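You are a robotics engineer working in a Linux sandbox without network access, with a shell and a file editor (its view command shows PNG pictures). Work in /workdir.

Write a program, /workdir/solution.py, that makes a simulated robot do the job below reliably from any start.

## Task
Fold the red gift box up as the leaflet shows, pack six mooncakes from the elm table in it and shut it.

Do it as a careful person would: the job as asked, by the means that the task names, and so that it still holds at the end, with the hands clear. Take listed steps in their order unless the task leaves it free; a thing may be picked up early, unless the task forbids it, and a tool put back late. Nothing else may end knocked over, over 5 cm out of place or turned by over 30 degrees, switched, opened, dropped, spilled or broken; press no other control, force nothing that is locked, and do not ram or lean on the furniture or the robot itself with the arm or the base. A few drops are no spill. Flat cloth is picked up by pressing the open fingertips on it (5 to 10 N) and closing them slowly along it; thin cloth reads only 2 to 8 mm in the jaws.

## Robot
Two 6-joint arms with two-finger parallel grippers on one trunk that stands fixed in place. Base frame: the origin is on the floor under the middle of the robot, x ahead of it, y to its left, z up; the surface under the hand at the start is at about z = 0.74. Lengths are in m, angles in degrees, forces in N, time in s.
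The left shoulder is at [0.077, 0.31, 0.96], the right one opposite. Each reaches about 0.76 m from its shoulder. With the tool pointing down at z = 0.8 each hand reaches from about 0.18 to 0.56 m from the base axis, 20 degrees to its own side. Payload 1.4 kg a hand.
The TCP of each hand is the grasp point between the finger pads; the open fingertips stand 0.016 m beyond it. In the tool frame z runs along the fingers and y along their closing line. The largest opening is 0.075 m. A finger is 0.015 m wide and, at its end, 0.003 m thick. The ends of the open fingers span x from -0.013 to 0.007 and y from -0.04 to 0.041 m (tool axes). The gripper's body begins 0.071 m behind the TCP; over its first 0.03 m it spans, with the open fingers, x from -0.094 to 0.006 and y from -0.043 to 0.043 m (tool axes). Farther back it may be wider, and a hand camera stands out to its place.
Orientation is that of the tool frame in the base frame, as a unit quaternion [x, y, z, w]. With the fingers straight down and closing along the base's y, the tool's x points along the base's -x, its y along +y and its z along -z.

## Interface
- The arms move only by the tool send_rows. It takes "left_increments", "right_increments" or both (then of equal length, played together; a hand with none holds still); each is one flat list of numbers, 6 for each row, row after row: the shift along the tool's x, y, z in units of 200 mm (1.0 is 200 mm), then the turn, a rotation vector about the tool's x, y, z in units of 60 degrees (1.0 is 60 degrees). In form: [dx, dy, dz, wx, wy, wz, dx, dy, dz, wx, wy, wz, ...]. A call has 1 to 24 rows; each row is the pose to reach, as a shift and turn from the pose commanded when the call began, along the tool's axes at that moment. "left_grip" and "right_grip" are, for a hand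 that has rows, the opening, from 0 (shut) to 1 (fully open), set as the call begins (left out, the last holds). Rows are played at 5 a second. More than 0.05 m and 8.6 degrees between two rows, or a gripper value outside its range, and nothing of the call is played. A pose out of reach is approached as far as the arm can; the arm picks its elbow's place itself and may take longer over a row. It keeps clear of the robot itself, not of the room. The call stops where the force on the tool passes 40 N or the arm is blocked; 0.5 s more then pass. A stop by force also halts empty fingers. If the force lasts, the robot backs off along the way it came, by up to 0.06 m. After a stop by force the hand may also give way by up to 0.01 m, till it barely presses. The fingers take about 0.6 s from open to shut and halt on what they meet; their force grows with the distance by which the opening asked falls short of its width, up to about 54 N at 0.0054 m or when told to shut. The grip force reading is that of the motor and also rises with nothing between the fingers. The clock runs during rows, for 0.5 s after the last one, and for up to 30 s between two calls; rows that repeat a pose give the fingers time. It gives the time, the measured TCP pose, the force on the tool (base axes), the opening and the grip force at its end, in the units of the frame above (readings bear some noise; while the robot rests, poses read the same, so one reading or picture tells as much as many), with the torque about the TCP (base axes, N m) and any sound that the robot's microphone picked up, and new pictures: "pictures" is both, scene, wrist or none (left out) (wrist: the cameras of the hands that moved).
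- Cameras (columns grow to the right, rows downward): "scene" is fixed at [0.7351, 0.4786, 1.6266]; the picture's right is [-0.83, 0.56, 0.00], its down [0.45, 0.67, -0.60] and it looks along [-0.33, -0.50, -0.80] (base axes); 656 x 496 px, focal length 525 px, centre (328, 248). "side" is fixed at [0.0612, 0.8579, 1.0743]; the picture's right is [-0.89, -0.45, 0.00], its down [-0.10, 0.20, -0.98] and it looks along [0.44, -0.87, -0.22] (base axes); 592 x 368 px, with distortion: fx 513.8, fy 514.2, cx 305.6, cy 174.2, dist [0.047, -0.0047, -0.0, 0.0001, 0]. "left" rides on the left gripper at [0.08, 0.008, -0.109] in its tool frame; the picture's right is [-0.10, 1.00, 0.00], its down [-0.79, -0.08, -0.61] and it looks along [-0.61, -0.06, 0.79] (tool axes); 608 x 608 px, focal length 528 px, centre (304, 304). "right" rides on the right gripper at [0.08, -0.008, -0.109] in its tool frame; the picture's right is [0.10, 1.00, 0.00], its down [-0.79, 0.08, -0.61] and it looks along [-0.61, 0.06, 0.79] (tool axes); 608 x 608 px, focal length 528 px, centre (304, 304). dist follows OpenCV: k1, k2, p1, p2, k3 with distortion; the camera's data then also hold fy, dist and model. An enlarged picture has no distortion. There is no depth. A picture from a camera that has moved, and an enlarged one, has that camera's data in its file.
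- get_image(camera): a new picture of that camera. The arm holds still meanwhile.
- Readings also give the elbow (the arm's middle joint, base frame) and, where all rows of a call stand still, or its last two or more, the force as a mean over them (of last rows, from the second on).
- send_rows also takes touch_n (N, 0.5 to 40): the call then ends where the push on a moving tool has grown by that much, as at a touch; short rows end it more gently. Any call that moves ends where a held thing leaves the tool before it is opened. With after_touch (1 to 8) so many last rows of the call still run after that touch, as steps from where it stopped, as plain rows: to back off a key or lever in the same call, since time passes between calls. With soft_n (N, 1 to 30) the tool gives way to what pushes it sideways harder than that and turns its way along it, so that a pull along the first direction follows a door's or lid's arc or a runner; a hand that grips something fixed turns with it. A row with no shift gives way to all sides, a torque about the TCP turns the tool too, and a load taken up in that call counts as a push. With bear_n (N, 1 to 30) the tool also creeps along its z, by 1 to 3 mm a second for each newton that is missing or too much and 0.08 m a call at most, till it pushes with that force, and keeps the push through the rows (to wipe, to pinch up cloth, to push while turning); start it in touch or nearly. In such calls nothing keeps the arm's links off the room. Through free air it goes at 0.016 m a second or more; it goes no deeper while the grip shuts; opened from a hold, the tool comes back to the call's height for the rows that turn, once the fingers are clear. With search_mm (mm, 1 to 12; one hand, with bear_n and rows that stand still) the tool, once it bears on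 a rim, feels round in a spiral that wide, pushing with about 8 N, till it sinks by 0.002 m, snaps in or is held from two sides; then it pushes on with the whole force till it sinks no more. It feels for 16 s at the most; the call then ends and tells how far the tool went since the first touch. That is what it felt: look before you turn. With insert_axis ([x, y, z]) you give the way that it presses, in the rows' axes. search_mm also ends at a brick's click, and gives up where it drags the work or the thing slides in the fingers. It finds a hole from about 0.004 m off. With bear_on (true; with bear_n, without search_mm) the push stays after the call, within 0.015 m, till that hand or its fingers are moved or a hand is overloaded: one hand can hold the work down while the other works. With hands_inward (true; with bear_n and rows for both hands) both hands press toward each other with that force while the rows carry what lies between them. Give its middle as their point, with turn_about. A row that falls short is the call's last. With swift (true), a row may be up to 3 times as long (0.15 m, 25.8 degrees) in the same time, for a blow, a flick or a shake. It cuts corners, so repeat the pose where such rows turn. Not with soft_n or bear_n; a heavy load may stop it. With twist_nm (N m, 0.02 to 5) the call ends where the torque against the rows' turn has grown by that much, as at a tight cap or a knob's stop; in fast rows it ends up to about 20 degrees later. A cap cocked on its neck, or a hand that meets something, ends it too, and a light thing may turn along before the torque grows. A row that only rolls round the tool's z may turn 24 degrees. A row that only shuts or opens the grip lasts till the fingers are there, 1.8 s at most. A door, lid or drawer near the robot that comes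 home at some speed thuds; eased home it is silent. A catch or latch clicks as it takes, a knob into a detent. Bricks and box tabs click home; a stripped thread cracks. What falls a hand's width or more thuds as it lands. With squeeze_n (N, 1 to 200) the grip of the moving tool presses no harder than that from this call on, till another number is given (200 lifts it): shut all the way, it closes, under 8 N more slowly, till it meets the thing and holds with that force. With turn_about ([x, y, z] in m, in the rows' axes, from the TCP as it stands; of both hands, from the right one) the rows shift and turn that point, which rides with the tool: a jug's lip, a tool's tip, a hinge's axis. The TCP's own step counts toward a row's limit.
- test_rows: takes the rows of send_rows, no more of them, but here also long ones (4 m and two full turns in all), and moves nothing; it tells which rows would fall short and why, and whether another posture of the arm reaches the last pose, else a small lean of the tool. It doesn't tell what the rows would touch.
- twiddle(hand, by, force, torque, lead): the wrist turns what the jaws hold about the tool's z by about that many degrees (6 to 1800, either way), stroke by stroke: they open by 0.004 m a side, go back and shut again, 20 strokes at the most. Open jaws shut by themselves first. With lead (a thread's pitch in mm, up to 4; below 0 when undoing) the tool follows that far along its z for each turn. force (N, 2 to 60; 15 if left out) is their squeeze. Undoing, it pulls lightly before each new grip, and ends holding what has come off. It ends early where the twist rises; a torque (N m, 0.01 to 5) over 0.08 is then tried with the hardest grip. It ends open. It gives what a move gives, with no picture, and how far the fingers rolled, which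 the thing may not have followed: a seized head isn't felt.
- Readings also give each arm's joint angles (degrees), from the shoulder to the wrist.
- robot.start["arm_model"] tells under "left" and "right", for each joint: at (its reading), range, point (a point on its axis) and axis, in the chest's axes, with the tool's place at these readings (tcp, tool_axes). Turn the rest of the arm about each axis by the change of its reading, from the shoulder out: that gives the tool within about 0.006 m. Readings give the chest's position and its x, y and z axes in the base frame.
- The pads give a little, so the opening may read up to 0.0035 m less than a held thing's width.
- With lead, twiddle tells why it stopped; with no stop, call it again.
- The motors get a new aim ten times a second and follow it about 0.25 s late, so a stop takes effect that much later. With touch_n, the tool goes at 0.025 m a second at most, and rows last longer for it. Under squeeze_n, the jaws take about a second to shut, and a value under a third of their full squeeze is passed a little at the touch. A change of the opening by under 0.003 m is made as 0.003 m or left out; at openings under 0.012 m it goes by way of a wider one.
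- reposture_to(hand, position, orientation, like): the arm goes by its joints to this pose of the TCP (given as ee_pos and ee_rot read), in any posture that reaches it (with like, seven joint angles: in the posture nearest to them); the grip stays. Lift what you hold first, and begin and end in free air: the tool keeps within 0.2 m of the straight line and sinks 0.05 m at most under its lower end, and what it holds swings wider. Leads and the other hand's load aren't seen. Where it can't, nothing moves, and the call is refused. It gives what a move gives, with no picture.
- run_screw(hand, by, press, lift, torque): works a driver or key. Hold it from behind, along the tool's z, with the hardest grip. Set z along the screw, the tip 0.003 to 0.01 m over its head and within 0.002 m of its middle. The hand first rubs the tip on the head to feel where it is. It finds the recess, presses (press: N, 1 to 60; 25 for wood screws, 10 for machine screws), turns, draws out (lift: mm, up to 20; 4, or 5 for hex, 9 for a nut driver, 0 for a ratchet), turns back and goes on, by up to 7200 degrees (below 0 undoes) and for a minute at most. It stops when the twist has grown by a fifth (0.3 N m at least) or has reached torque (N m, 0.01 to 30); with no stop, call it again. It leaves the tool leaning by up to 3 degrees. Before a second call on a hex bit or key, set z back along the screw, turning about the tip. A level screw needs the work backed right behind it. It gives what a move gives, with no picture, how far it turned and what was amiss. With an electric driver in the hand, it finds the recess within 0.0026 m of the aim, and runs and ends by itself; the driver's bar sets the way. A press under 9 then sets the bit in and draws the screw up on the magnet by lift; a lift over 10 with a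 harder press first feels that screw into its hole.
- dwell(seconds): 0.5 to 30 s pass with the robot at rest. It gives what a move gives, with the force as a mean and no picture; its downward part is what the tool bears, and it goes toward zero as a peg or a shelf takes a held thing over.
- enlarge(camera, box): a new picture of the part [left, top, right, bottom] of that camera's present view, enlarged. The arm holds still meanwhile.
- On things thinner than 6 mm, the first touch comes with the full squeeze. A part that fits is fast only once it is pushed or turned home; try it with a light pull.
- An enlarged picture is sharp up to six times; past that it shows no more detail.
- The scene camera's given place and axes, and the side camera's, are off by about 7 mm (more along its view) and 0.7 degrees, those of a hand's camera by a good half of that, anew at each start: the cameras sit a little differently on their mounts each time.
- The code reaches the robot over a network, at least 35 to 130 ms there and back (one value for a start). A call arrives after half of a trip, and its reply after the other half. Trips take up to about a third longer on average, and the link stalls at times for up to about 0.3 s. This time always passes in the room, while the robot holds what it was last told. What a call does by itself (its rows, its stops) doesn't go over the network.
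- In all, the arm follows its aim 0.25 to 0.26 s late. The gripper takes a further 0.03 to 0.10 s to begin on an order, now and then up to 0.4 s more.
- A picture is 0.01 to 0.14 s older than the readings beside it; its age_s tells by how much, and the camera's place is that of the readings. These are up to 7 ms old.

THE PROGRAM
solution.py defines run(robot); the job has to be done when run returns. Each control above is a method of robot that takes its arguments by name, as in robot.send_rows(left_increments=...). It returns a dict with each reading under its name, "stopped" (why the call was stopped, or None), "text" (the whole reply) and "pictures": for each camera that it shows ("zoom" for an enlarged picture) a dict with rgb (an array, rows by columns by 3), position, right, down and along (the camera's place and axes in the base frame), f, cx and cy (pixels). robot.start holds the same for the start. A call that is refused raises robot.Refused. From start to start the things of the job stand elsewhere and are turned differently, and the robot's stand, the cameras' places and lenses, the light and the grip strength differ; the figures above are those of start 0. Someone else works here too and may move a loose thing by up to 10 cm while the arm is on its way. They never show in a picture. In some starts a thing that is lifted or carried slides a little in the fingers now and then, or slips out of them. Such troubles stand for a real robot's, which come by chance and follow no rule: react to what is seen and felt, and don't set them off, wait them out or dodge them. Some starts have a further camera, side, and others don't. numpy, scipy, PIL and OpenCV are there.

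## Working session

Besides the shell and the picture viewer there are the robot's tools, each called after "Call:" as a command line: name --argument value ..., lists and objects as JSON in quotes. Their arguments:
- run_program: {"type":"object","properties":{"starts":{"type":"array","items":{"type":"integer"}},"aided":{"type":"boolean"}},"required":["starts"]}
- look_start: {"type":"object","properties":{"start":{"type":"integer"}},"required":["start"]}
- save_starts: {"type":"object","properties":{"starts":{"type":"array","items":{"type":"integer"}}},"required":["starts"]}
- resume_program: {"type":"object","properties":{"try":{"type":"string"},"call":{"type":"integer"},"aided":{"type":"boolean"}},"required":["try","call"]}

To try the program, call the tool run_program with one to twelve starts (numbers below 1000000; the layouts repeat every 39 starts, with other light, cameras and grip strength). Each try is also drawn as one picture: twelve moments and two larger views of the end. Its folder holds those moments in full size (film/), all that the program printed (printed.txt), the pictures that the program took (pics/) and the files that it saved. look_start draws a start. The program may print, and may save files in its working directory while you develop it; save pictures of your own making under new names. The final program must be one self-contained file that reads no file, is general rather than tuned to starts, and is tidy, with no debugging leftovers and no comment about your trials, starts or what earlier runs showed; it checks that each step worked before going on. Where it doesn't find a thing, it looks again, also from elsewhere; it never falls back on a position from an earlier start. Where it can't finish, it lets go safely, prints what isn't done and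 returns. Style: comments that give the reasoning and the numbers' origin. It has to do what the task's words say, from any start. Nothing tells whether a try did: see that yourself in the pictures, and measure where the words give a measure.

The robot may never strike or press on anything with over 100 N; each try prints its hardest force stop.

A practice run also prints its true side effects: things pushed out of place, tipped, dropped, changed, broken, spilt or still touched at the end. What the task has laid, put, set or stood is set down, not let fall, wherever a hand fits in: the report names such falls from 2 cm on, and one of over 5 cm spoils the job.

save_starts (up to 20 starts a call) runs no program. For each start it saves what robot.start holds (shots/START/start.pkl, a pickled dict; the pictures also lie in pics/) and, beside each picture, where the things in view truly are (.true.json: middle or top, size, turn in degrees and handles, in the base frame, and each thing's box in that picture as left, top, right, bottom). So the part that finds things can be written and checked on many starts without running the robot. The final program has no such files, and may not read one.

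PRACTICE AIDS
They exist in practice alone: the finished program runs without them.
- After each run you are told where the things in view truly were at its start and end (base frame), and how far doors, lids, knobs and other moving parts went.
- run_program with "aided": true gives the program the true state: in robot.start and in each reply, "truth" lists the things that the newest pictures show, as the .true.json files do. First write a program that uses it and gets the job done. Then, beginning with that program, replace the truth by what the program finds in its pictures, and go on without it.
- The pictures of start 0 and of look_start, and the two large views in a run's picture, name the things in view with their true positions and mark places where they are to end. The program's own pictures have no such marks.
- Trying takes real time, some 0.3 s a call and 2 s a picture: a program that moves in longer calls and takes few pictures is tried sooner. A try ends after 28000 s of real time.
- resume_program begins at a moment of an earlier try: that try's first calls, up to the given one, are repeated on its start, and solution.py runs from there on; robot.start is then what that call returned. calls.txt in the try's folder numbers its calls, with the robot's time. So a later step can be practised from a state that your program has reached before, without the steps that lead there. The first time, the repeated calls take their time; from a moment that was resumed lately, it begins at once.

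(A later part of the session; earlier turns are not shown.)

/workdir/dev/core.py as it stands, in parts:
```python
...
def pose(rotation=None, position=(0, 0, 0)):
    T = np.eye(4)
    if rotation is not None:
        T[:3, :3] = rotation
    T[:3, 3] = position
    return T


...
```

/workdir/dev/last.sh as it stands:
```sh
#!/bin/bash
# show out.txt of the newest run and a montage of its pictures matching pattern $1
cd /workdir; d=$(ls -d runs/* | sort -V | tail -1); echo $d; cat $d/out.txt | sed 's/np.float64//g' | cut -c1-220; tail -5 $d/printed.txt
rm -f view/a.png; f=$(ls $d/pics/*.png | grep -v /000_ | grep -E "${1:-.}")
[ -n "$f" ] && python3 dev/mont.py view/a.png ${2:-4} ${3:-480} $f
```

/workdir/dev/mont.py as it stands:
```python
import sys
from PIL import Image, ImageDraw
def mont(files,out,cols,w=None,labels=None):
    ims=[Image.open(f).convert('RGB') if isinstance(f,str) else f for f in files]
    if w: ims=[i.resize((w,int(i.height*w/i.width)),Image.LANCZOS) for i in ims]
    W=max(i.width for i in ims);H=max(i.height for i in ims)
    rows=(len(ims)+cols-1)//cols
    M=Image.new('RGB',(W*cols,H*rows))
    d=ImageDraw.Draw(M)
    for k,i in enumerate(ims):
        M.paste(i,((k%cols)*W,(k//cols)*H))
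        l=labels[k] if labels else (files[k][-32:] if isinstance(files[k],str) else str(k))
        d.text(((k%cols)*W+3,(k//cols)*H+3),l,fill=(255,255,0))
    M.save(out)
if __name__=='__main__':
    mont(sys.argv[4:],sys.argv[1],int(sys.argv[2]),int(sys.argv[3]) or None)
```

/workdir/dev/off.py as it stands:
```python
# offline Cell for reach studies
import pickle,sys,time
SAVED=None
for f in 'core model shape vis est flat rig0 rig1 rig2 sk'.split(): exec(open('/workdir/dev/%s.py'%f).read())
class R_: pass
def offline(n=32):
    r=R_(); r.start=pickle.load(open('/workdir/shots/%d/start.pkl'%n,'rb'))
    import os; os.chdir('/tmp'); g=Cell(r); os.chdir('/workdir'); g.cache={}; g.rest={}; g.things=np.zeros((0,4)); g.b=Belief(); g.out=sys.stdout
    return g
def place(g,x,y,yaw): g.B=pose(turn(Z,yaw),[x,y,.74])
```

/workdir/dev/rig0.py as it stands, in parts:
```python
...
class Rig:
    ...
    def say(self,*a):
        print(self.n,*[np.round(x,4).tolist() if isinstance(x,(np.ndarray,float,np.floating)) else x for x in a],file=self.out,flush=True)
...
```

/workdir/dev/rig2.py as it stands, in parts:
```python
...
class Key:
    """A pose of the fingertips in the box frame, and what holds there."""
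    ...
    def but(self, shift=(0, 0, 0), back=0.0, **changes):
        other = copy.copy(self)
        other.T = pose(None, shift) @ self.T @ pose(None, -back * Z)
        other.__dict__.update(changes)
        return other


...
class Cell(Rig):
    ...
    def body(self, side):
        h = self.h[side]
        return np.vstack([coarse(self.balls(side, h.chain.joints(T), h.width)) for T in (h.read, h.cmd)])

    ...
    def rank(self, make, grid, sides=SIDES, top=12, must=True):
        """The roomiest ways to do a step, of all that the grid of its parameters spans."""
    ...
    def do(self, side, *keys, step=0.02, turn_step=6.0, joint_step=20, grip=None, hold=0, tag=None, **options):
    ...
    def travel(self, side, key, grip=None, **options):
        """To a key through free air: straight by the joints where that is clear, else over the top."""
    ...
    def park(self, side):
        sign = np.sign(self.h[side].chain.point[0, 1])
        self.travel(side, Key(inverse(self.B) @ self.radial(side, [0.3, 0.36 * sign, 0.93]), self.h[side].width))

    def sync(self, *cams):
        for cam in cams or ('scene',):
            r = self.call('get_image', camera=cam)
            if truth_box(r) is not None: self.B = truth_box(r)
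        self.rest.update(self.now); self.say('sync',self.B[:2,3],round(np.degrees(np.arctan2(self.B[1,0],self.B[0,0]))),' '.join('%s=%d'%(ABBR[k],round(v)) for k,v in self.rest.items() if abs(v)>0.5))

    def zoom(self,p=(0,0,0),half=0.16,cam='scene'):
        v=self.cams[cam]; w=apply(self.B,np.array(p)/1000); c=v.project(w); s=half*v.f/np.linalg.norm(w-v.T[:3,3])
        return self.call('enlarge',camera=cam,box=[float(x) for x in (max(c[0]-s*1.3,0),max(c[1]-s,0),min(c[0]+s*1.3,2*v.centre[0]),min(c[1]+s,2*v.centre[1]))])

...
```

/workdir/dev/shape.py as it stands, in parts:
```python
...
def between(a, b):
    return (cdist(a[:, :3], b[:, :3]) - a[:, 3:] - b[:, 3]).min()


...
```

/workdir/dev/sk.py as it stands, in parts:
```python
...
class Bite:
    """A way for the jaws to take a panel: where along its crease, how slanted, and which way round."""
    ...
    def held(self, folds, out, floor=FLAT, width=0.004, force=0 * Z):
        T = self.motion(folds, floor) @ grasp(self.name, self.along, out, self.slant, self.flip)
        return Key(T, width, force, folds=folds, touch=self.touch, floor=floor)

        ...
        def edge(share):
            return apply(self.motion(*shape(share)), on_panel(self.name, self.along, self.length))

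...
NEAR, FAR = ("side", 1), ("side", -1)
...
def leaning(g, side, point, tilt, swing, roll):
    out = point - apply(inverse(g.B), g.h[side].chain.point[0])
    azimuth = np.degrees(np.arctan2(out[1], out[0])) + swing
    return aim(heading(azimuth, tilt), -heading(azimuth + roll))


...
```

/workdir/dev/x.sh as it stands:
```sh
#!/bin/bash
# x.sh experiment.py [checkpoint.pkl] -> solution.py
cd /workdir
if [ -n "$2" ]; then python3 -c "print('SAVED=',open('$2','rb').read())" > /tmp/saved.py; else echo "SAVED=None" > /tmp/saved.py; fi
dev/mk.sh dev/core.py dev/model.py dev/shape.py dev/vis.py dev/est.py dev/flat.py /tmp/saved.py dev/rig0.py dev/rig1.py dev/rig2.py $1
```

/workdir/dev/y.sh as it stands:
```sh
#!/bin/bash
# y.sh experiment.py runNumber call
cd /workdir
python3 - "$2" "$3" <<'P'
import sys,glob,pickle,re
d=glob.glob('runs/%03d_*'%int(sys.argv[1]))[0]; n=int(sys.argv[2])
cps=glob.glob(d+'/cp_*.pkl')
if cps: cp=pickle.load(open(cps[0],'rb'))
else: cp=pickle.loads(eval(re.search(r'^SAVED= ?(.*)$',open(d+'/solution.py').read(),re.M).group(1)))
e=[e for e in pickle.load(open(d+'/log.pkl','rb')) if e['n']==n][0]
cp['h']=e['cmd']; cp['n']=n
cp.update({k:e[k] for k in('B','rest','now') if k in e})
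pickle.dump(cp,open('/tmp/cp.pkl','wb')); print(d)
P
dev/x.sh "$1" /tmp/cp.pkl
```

```bash
cd /workdir; dev/last.sh "left|zoom" 5 320 | sed 's/ box .*(/ (/; s/ lbe=-10//; s/ rbe=2//' | grep -v ' lift '
```

```text
runs/066_start32
152 loose l err [0, -2, -6] F [0, 0, 3] w 8 26 (1, 0) fw=91 iw=121 lfe=90 rfe=90 wt=58
153 push 22 12 l err [1, -2, -1] F [0, 0, -11] w 8 26 (0, 0) fw=91 iw=120 lfe=90 rfe=90 wt=59
154 push 22 22 l err [0, -3, -3] F [0, 0, -21] w 8 26 (0, 0) fw=91 iw=120 lfe=90 rfe=90 wt=60
155 push 22 30 l err [1, -3, -4] F [0, 0, -28] w 8 26 (0, 0) fw=91 iw=119 lfe=90 rfe=90 wt=60
156 loose l err [0, -3, -10] F [0, 0, 4] w 9 14 (2, 1) bw=1 fw=91 iw=119 lfe=90 rfe=90 wt=60
157 push 14 12 l err [1, -2, -7] F [0, 0, -9] w 9 14 (0, 0) fw=91 iw=119 lfe=90 rfe=90 wt=60
158 push 14 22 l err [1, -3, -11] F [0, 0, -18] w 9 14 (0, 0) fw=91 iw=119 lfe=90 rfe=90 wt=60
159 push 14 30 l err [1, -4, -12] F [0, 0, -25] w 9 14 (0, 0) fw=91 iw=119 lfe=90 rfe=90 wt=60
161 eased l err [0, -2, -7] F [0, 0, 3] w 9 14 (1, 0) fw=91 iw=119 lfe=90 rfe=90 wt=60
162 open l err [0, 2, -6] F [0, -1, 3] w 30 1 (0, 0) fw=88 iw=106 lfe=89 rfe=89 wt=48
162 real 104 cpu 2
162 checkpoint end call 162
```

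```bash
cd /workdir
cat >> dev/sk.py <<'E'


def bearing(g, side, point, tilt, swing, force, folds, touch, back=0.01):
    """The sloping edge of the shut fingers laid across a standing edge."""
    R = leaning(g, side, point, tilt, swing, 0)
    at = np.array([-0.006 - 0.74 * back, 0, -back])
    return Key(pose(R, point - R @ at), 0, force, at, folds, touch)
E
cat > dev/e38.py <<'E'
def work(g):
    side='right'
    folds={'front':90,'rim':60,'inner':120}
    g.rest.update(folds); g.rest.update({NEAR:87,FAR:87})
    def make(x,tilt,swing):
        k=bearing(g,side,np.array([x,-.069,.047]),tilt,swing,-30*Z,folds,('front','rim','inner',('front ear',1),('front ear',-1)))
        return [k,k.but(.04*Z,force=0*Z)]
    found=g.rank(make,[[.075,.055,-.055,-.075],[30,40,50],[-60,-40,-20,0,20]],[side],top=60)
    left=g.body('left')
    found=sorted(found,key=lambda f:-min(f[0],between(f[4],left)/.1))
    g.say([(round(f[0],2),round(between(f[4],left),3),f[2]) for f in found[:4]])
    k,up=found[0][3]
    here=Key(g.at(side),.06)
    g.do(side,here.but(.08*Z))
    g.travel(side,up)
    g.do(side,k.but(force=-3*Z),step=.008,tag='on',pictures='both')
    for f in (10,18,26,34):
        g.do(side,k.but(force=-f*Z),step=.004,hold=4,tag='push %d'%f,pictures='wrist')
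    g.do(side,k.but(force=0*Z),up,step=.01,tag='off',pictures='wrist')
    g.park(side)
    key=Key(g.at('left'),.03)
    g.do('left', key, grip=0.05, hold=3, tag='open', squeeze_n=200,pictures='wrist')
    g.do('left', key.but(.07*Z), tag='up',pictures='wrist')
    g.park('left'); g.sync(); g.zoom((0,-60,0),.1)
E
dev/y.sh "dev/sk.py dev/e38.py" 66 161
```

```text
runs/066_start32
```

Call:
resume_program --try "066_start32" --call 161 --aided true

```text
start 32: the program ran to its end; ended at 428 s after 3 calls; force stops 0; side effects: cake box front is still touched; cake box inner is still touched; picture: runs/067_start32/film.png
truly, at the start (base frame, m): red gift box middle [0.422, 0.037, 0.741], turned -179.0 degrees; mooncake middle [0.487, -0.297, 0.753], turned -10.0 degrees; red gift box inside top [0.422, 0.035, 0.743], turned -179.0 degrees; mooncake middle [0.638, -0.2, 0.753], turned 44.0 degrees; mooncake middle [0.501, 0.286, 0.753], turned -73.0 degrees; mooncake middle [0.642, 0.145, 0.753], turned 20.0 degrees; mooncake middle [0.407, -0.313, 0.753], turned -39.0 degrees; mooncake middle [0.353, 0.274, 0.753], turned -104.0 degrees; red gift box right lid wing middle [0.317, -0.152, 0.741], turned to 0.0 degrees (shut 90.0, open 0.0); red gift box right back ear middle [0.306, -0.059, 0.741], turned to 0.0 degrees (shut 90.0, open 0.0); red gift box lid middle [0.425, -0.147, 0.741], turned to 0.0 degrees (shut 90.0, open 0.0); red gift box back wall middle [0.423, -0.058, 0.741], turned to -0.0 degrees (shut 90.0, open 0.0); red gift box right side middle [0.305, 0.035, 0.741], turned to 0.0 degrees (shut 90.0, open 0.0); red gift box lid flap middle [0.426, -0.233, 0.741], turned to 0.0 degrees (shut 90.0, open 0.0); green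 lead middle [0.393, 0.445, 0.742]; wide green plug middle [0.372, 0.559, 0.744], turned -107.0 degrees
truly, at the end (base frame, m): red gift box middle [0.426, 0.046, 0.742], turned -172.0 degrees; mooncake middle [0.487, -0.297, 0.753], turned -10.0 degrees; red gift box inside top [0.426, 0.044, 0.743], turned -172.0 degrees; mooncake middle [0.646, -0.211, 0.753], turned 39.0 degrees; mooncake middle [0.501, 0.286, 0.753], turned -73.0 degrees; mooncake middle [0.642, 0.145, 0.753], turned 20.0 degrees; mooncake middle [0.407, -0.313, 0.753], turned -39.0 degrees; mooncake middle [0.353, 0.274, 0.753], turned -104.0 degrees; red gift box front wall middle [0.416, 0.119, 0.763], turned to 90.6 degrees (shut 90.0, open 0.0); red gift box inner wall middle [0.416, 0.113, 0.766], turned to 119.1 degrees (shut 90.0, open 0.0); red gift box wall top middle [0.416, 0.116, 0.785], turned to 60.3 degrees (shut 90.0, open 0.0); red gift box left side middle [0.522, 0.06, 0.762], turned to 87.5 degrees (shut 90.0, open 0.0); red gift box right side middle [0.33, 0.032, 0.762], turned to 87.5 degrees (shut 90.0, open 0.0); red gift box back wall middle [0.44, -0.048, 0.742], turned to 0.1 degrees (shut 90.0, open 0.0); red gift box left back ear middle [0.54, -0.032, 0.762], turned to -9.7 degrees (shut 90.0, open 0.0); red gift box right back ear middle [0.344, -0.061, 0.762], turned to 2.0 degrees (shut 90.0, open 0.0)
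truly, parts that move: red gift box right lid wing turns from 90 (shut) to 0 (open) degrees: 0 at the start, 0 to 0 on the way, 0 at the end; red gift box right back ear turns from 90 (shut) to 0 (open) degrees: 0 at the start, 0 to 2 on the way, 2 at the end; red gift box lid turns from 90 (shut) to 0 (open) degrees: 0 at the start, 0 to 0 on the way, 0 at the end; red gift box back wall turns from 90 (shut) to 0 (open) degrees: -0 at the start, -0 to 0.8 on the way, 0.1 at the end; red gift box right side turns from 90 (shut) to 0 (open) degrees: 0 at the start, 0 to 87.6 on the way, 87.5 at the end; red gift box lid flap turns from 90 (shut) to 0 (open) degrees: 0 at the start, 0 to 0 on the way, 0 at the end; red gift box inner wall turns from 90 (shut) to 0 (open) degrees: 121.4 at the start, 119 to 121.4 on the way, 119.1 at the end; red gift box front wall turns from 90 (shut) to 0 (open) degrees: 90.7 at the start, 90.6 to 90.7 on the way, 90.6 at the end
```

```bash
cd /workdir; dev/last.sh "right|zoom" 4 400 | sed 's/ box .*(/ (/; s/ lbe=-10//; s/ rbe=2//' | grep -v ' lift '
```

```text
runs/067_start32
161 [((1.13), (-0.014), [0.055, 30, 20]), ((1.13), (-0.022), [0.075, 30, 20]), ((1.07), (-0.023), [0.055, 30, 0]), ((0.37), (-0.025), [0.075, 30, 0])]
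162 TIGHT TRAVEL right -0.2091 (0, 0)
163 SHORT ['row 6 (row 6: the arm would meet the other arm; short by 0.017 m and 3.0 degrees)']
164 real 24 cpu 3
164 checkpoint end call 164
```

```bash
cd /workdir; cat > /tmp/r4.py <<'E'
exec(open('/workdir/dev/off.py').read())
g=offline(); g.rest={NEAR:87,FAR:87,'front':90,'rim':60,'inner':120,**{(e,s):(90 if e[0]=='f' else 76) for e in('front ear','back ear') for s in (1,-1)}}
T=('front','rim','inner',('front ear',1),('front ear',-1))
for yaw,x,y in ((188,.426,.046),(180,.40,0),(195,.40,0),(170,.40,0)):
    place(g,x,y,yaw)
    def clamp(along,slant,flip):
        k=Bite('front',along,slant,flip).held({'front':90},.016); k=k.but(.0034*Y,width=.009,touch=T); return [k]
    def press(x,tilt,swing):
        return [bearing(g,'right',np.array([x,-.069,.047]),tilt,swing,-30*Z,{},T)]
    L=g.rank(clamp,[[-.065,-.04,0,.04,.065],[0,-20,20,-35,35],[1,-1]],['left'],top=50)
    R=g.rank(press,[[.085,.06,-.06,-.085],[20,30,40,50],[-60,-40,-20,0,20,40,60]],['right'],top=100)
    P=sorted([(min(a[0],b[0],between(a[4],b[4])/.05),between(a[4],b[4]),a[2],b[2]) for a in L for b in R],key=lambda t:-t[0])
    print(yaw,x,[(round(p[0],2),round(p[1],3),p[2],p[3]) for p in P[:4]])
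E
python3 /tmp/r4.py | sed 's/np.float64//g'
```

```text
188 0.426 [((0.85), (0.042), [-0.04, 35, -1], [-0.085, 40, 40]), ((0.64), (0.042), [-0.065, 35, -1], [-0.06, 40, 40]), ((0.64), (0.05), [-0.065, 35, -1], [-0.085, 40, 40]), ((0.55), (0.027), [-0.065, 20, -1], [-0.085, 40, 40])]
180 0.4 [((1.01), (0.055), [-0.04, 35, -1], [-0.085, 40, 60]), ((0.95), (0.047), [-0.04, 35, -1], [-0.085, 40, 40]), ((0.78), (0.039), [-0.04, 35, -1], [-0.085, 30, 60]), ((0.77), (0.045), [-0.065, 20, -1], [-0.085, 40, 60])]
195 0.4 [((0.42), (0.024), [-0.04, 20, 1], [-0.085, 40, 60]), ((0.41), (0.021), [-0.04, 20, 1], [-0.085, 30, 60]), ((0.41), (0.021), [-0.04, 20, 1], [-0.085, 40, 40]), ((0.4), (0.026), [0.04, -20, -1], [0.085, 20, 40])]
170 0.4 [((1.11), (0.058), [-0.04, 35, -1], [-0.085, 40, 60]), ((1.09), (0.055), [-0.065, 20, -1], [-0.085, 40, 60]), ((1.05), (0.053), [-0.04, 35, -1], [-0.085, 30, 60]), ((1.04), (0.053), [-0.065, 20, -1], [-0.085, 40, 40])]
```

```bash
cd /workdir; cat > dev/e38.py <<'E'
def work(g):
    side='right'
    folds={'front':90,'rim':60,'inner':120}
    g.rest.update(folds); g.rest.update({NEAR:87,FAR:87})
    c=Bite('front',-.04,35,-1).held({'front':90},.02).but(.0034*Y,width=.009)
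    mid=Key(g.at('left')).but(.012*Z)
    g.do('left',mid,grip=.014,squeeze_n=200,step=.004,hold=2,tag='loose')
    g.do('left',c,step=.006,turn_step=3,tag='moved')
    g.do('left',c,grip=0,squeeze_n=20,hold=5,tag='clamped',pictures='wrist')
    def make(x,tilt,swing):
        k=bearing(g,side,np.array([x,-.069,.047]),tilt,swing,-30*Z,folds,('front','rim','inner',('front ear',1),('front ear',-1)))
        return [k,k.but(.04*Z,force=0*Z)]
    found=g.rank(make,[[-.08],[30,40,50],[20,40,60]],[side],top=60)
    left=g.body('left')
    found=sorted(found,key=lambda f:-min(f[0],between(f[4],left)/.05))
    g.say([(round(f[0],2),round(between(f[4],left),3),f[2]) for f in found[:4]])
    k,up=found[0][3]
    here=Key(g.at(side),.06)
    g.do(side,here.but(.08*Z))
    g.travel(side,up)
    g.do(side,k.but(force=-3*Z),step=.008,tag='on',pictures='both')
    for f in (10,18,26,34):
        g.do(side,k.but(force=-f*Z),step=.004,hold=4,tag='push %d'%f,pictures='wrist')
    g.do(side,k.but(force=0*Z),up,step=.01,tag='off',pictures='wrist')
    g.park(side)
    g.do('left', c, grip=0.05, hold=3, tag='open', squeeze_n=200,pictures='wrist')
    g.do('left', c.but(back=.07), tag='up',pictures='wrist')
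    g.park('left'); g.sync(); g.zoom((0,-60,0),.1)
E
dev/y.sh "dev/sk.py dev/e38.py" 66 161
```

```text
runs/066_start32
```

Call:
resume_program --try "066_start32" --call 161 --aided true

```text
start 32: the program ran to its end; ended at 477 s after 18 calls; force stops 0; side effects: none; picture: runs/068_start32/film.png
truly, at the start (base frame, m): red gift box middle [0.422, 0.037, 0.741], turned -179.0 degrees; mooncake middle [0.487, -0.297, 0.753], turned -10.0 degrees; red gift box inside top [0.422, 0.035, 0.743], turned -179.0 degrees; mooncake middle [0.638, -0.2, 0.753], turned 44.0 degrees; mooncake middle [0.501, 0.286, 0.753], turned -73.0 degrees; mooncake middle [0.642, 0.145, 0.753], turned 20.0 degrees; mooncake middle [0.407, -0.313, 0.753], turned -39.0 degrees; mooncake middle [0.353, 0.274, 0.753], turned -104.0 degrees; red gift box right lid wing middle [0.317, -0.152, 0.741], turned to 0.0 degrees (shut 90.0, open 0.0); red gift box right back ear middle [0.306, -0.059, 0.741], turned to 0.0 degrees (shut 90.0, open 0.0); red gift box lid middle [0.425, -0.147, 0.741], turned to 0.0 degrees (shut 90.0, open 0.0); red gift box back wall middle [0.423, -0.058, 0.741], turned to -0.0 degrees (shut 90.0, open 0.0); red gift box right side middle [0.305, 0.035, 0.741], turned to 0.0 degrees (shut 90.0, open 0.0); red gift box lid flap middle [0.426, -0.233, 0.741], turned to 0.0 degrees (shut 90.0, open 0.0); green lead middle [0.393, 0.445, 0.742]; wide green plug middle [0.372, 0.559, 0.744], turned -107.0 degrees
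truly, at the end (base frame, m): red gift box middle [0.381, 0.033, 0.741], turned -171.0 degrees; mooncake middle [0.487, -0.297, 0.753], turned -10.0 degrees; red gift box inside top [0.382, 0.031, 0.743], turned -171.0 degrees; mooncake middle [0.646, -0.211, 0.753], turned 39.0 degrees; mooncake middle [0.501, 0.286, 0.753], turned -73.0 degrees; mooncake middle [0.642, 0.145, 0.753], turned 20.0 degrees; mooncake middle [0.407, -0.313, 0.753], turned -39.0 degrees; mooncake middle [0.353, 0.274, 0.753], turned -104.0 degrees; green lead middle [0.393, 0.445, 0.742]; red gift box lid flap middle [0.422, -0.233, 0.742], turned to 0.2 degrees (shut 90.0, open 0.0); red gift box right lid wing middle [0.303, -0.168, 0.742], turned to 0.2 degrees (shut 90.0, open 0.0); yellow lead middle [0.473, 0.445, 0.742]; red gift box wall top middle [0.366, 0.132, 0.777], turned to 33.8 degrees (shut 90.0, open 0.0); red gift box lid middle [0.409, -0.149, 0.742], turned to 0.0 degrees (shut 90.0, open 0.0); red gift box inner wall middle [0.369, 0.113, 0.788], turned to 73.7 degrees (shut 90.0, open 0.0); red gift box front wall middle [0.368, 0.119, 0.758], turned to 52.0 degrees (shut 90.0, open 0.0)
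truly, parts that move: red gift box right lid wing turns from 90 (shut) to 0 (open) degrees: 0 at the start, 0 to 0.2 on the way, 0.2 at the end; red gift box right back ear turns from 90 (shut) to 0 (open) degrees: 0 at the start, 0 to 2 on the way, 1.9 at the end; red gift box lid turns from 90 (shut) to 0 (open) degrees: 0 at the start, 0 to 0 on the way, 0 at the end; red gift box back wall turns from 90 (shut) to 0 (open) degrees: -0 at the start, -0.3 to 2.9 on the way, 0 at the end; red gift box right side turns from 90 (shut) to 0 (open) degrees: 0 at the start, 0 to 87.6 on the way, 84.9 at the end; red gift box lid flap turns from 90 (shut) to 0 (open) degrees: 0 at the start, 0 to 0.2 on the way, 0.2 at the end; red gift box front wall turns from 90 (shut) to 0 (open) degrees: 90.6 at the start, 52 to 90.6 on the way, 52 at the end; red gift box inner wall turns from 90 (shut) to 0 (open) degrees: 119.1 at the start, 73.7 to 120.8 on the way, 73.7 at the end
```

```bash
cd /workdir; dev/last.sh "right|zoom" 4 400 | sed 's/ box .*(/ (/; s/ lbe=-10//; s/ rbe=2//' | grep -v ' lift '
```

```text
runs/068_start32
162 loose l err [-1, 1, -9] F [0, 0, 4] w 14 3 (2, 1) bw=1 fw=90 iw=118 ls=88 rs=88 wt=53
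163 moved l err [-8, 6, -2] F [5, -2, 7] w 14 3 (5, 3) bw=3 fw=90 iw=120 ls=88 rs=88 wt=52
164 clamped l err [-5, -1, -4] F [5, 0, 6] w 9 16 (5, 2) bw=2 fw=91 iw=121 ls=88 rfe=90 rs=88 wt=58
164 [((1.0), (0.036), [-0.08, 40, 40]), ((0.87), (0.002), [-0.08, 30, 20]), ((-0.11), (0.039), [-0.08, 50, 40]), ((-0.29), (0.014), [-0.08, 40, 20])]
167 on r err [-32, -15, 104] F [-7, -9, -21] w 0 42 (6, 2) fw=91 iw=120 ls=88 rfe=90 rs=88 wt=60
168 push 10 r err [-11, -1, 52] F [-5, -7, -22] w 0 42 (6, 2) fw=91 iw=120 lfe=90 ls=88 rfe=90 rs=88 wt=60
169 push 18 r err [12, 18, 1] F [-3, -5, -23] w 0 42 (5, 2) fw=91 iw=120 lfe=90 ls=88 rfe=90 rs=88 wt=60
170 push 26 r err [10, 24, -15] F [-1, -3, -27] w 0 42 (5, 3) fw=91 iw=120 lfe=90 ls=88 rfe=90 rs=88 wt=60
171 push 34 r err [8, 30, -25] F [0, -2, -33] w 0 42 (5, 3) fw=91 iw=120 lfe=90 ls=88 rfe=90 rs=88 wt=60
173 off r err [-31, -13, 118] F [-7, -9, -19] w 0 42 (5, 2) fw=91 iw=120 ls=88 rfe=90 rs=88 wt=60
175 open l err [1, -2, -5] F [2, 0, 5] w 50 0 (1, 0) fw=55 iw=74 ls=87 rfe=84 rs=85 wt=34
176 up l err [-1, 1, -4] F [3, -1, 4] w 50 0 (0, 0) fw=52 iw=74 ls=87 rs=85 wt=34
178 sync [0.381, 0.033] -171 rs=85 rfe=84 fw=52 wt=34 iw=74 lfe=90 ls=87 llw=1
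179 real 154 cpu 7
179 checkpoint end call 179
```

```bash
cd /workdir; wc -l dev/*.py | tail -70
```

```text
    15 dev/apex.py
    27 dev/ba.py
   183 dev/core.py
    21 dev/e1.py
    25 dev/e10.py
    14 dev/e11.py
    26 dev/e12.py
    22 dev/e13.py
    22 dev/e14.py
    24 dev/e15.py
    21 dev/e16.py
    14 dev/e17.py
    29 dev/e18.py
     8 dev/e19.py
    19 dev/e2.py
     7 dev/e20.py
    17 dev/e21.py
     4 dev/e22.py
    17 dev/e23.py
    20 dev/e24.py
    16 dev/e25.py
     6 dev/e26.py
    12 dev/e27.py
     6 dev/e28.py
    21 dev/e29.py
    22 dev/e3.py
     5 dev/e30.py
    24 dev/e31.py
     6 dev/e32.py
    10 dev/e33.py
    19 dev/e34.py
    15 dev/e35.py
    18 dev/e36.py
    10 dev/e37.py
    28 dev/e38.py
    19 dev/e4.py
    16 dev/e5.py
    14 dev/e6.py
    10 dev/e7.py
    14 dev/e8.py
    20 dev/e9.py
   126 dev/est.py
    14 dev/fitcol.py
    54 dev/fitcol2.py
    21 dev/fitcol3.py
    47 dev/flat.py
    23 dev/geo.py
    35 dev/kin.py
    19 dev/leaf.py
    90 dev/model.py
    16 dev/mont.py
    10 dev/off.py
    16 dev/plot.py
    67 dev/pnp.py
    16 dev/rect.py
    84 dev/rig0.py
    95 dev/rig1.py
   224 dev/rig2.py
    77 dev/shape.py
   396 dev/sk.py
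   131 dev/sk_old.py
   176 dev/sk_pinch.py
    23 dev/stiff.py
    20 dev/stiff2.py
    20 dev/t1.py
    13 dev/tab.py
    11 dev/top.py
    61 dev/vis.py
  2731 total
```

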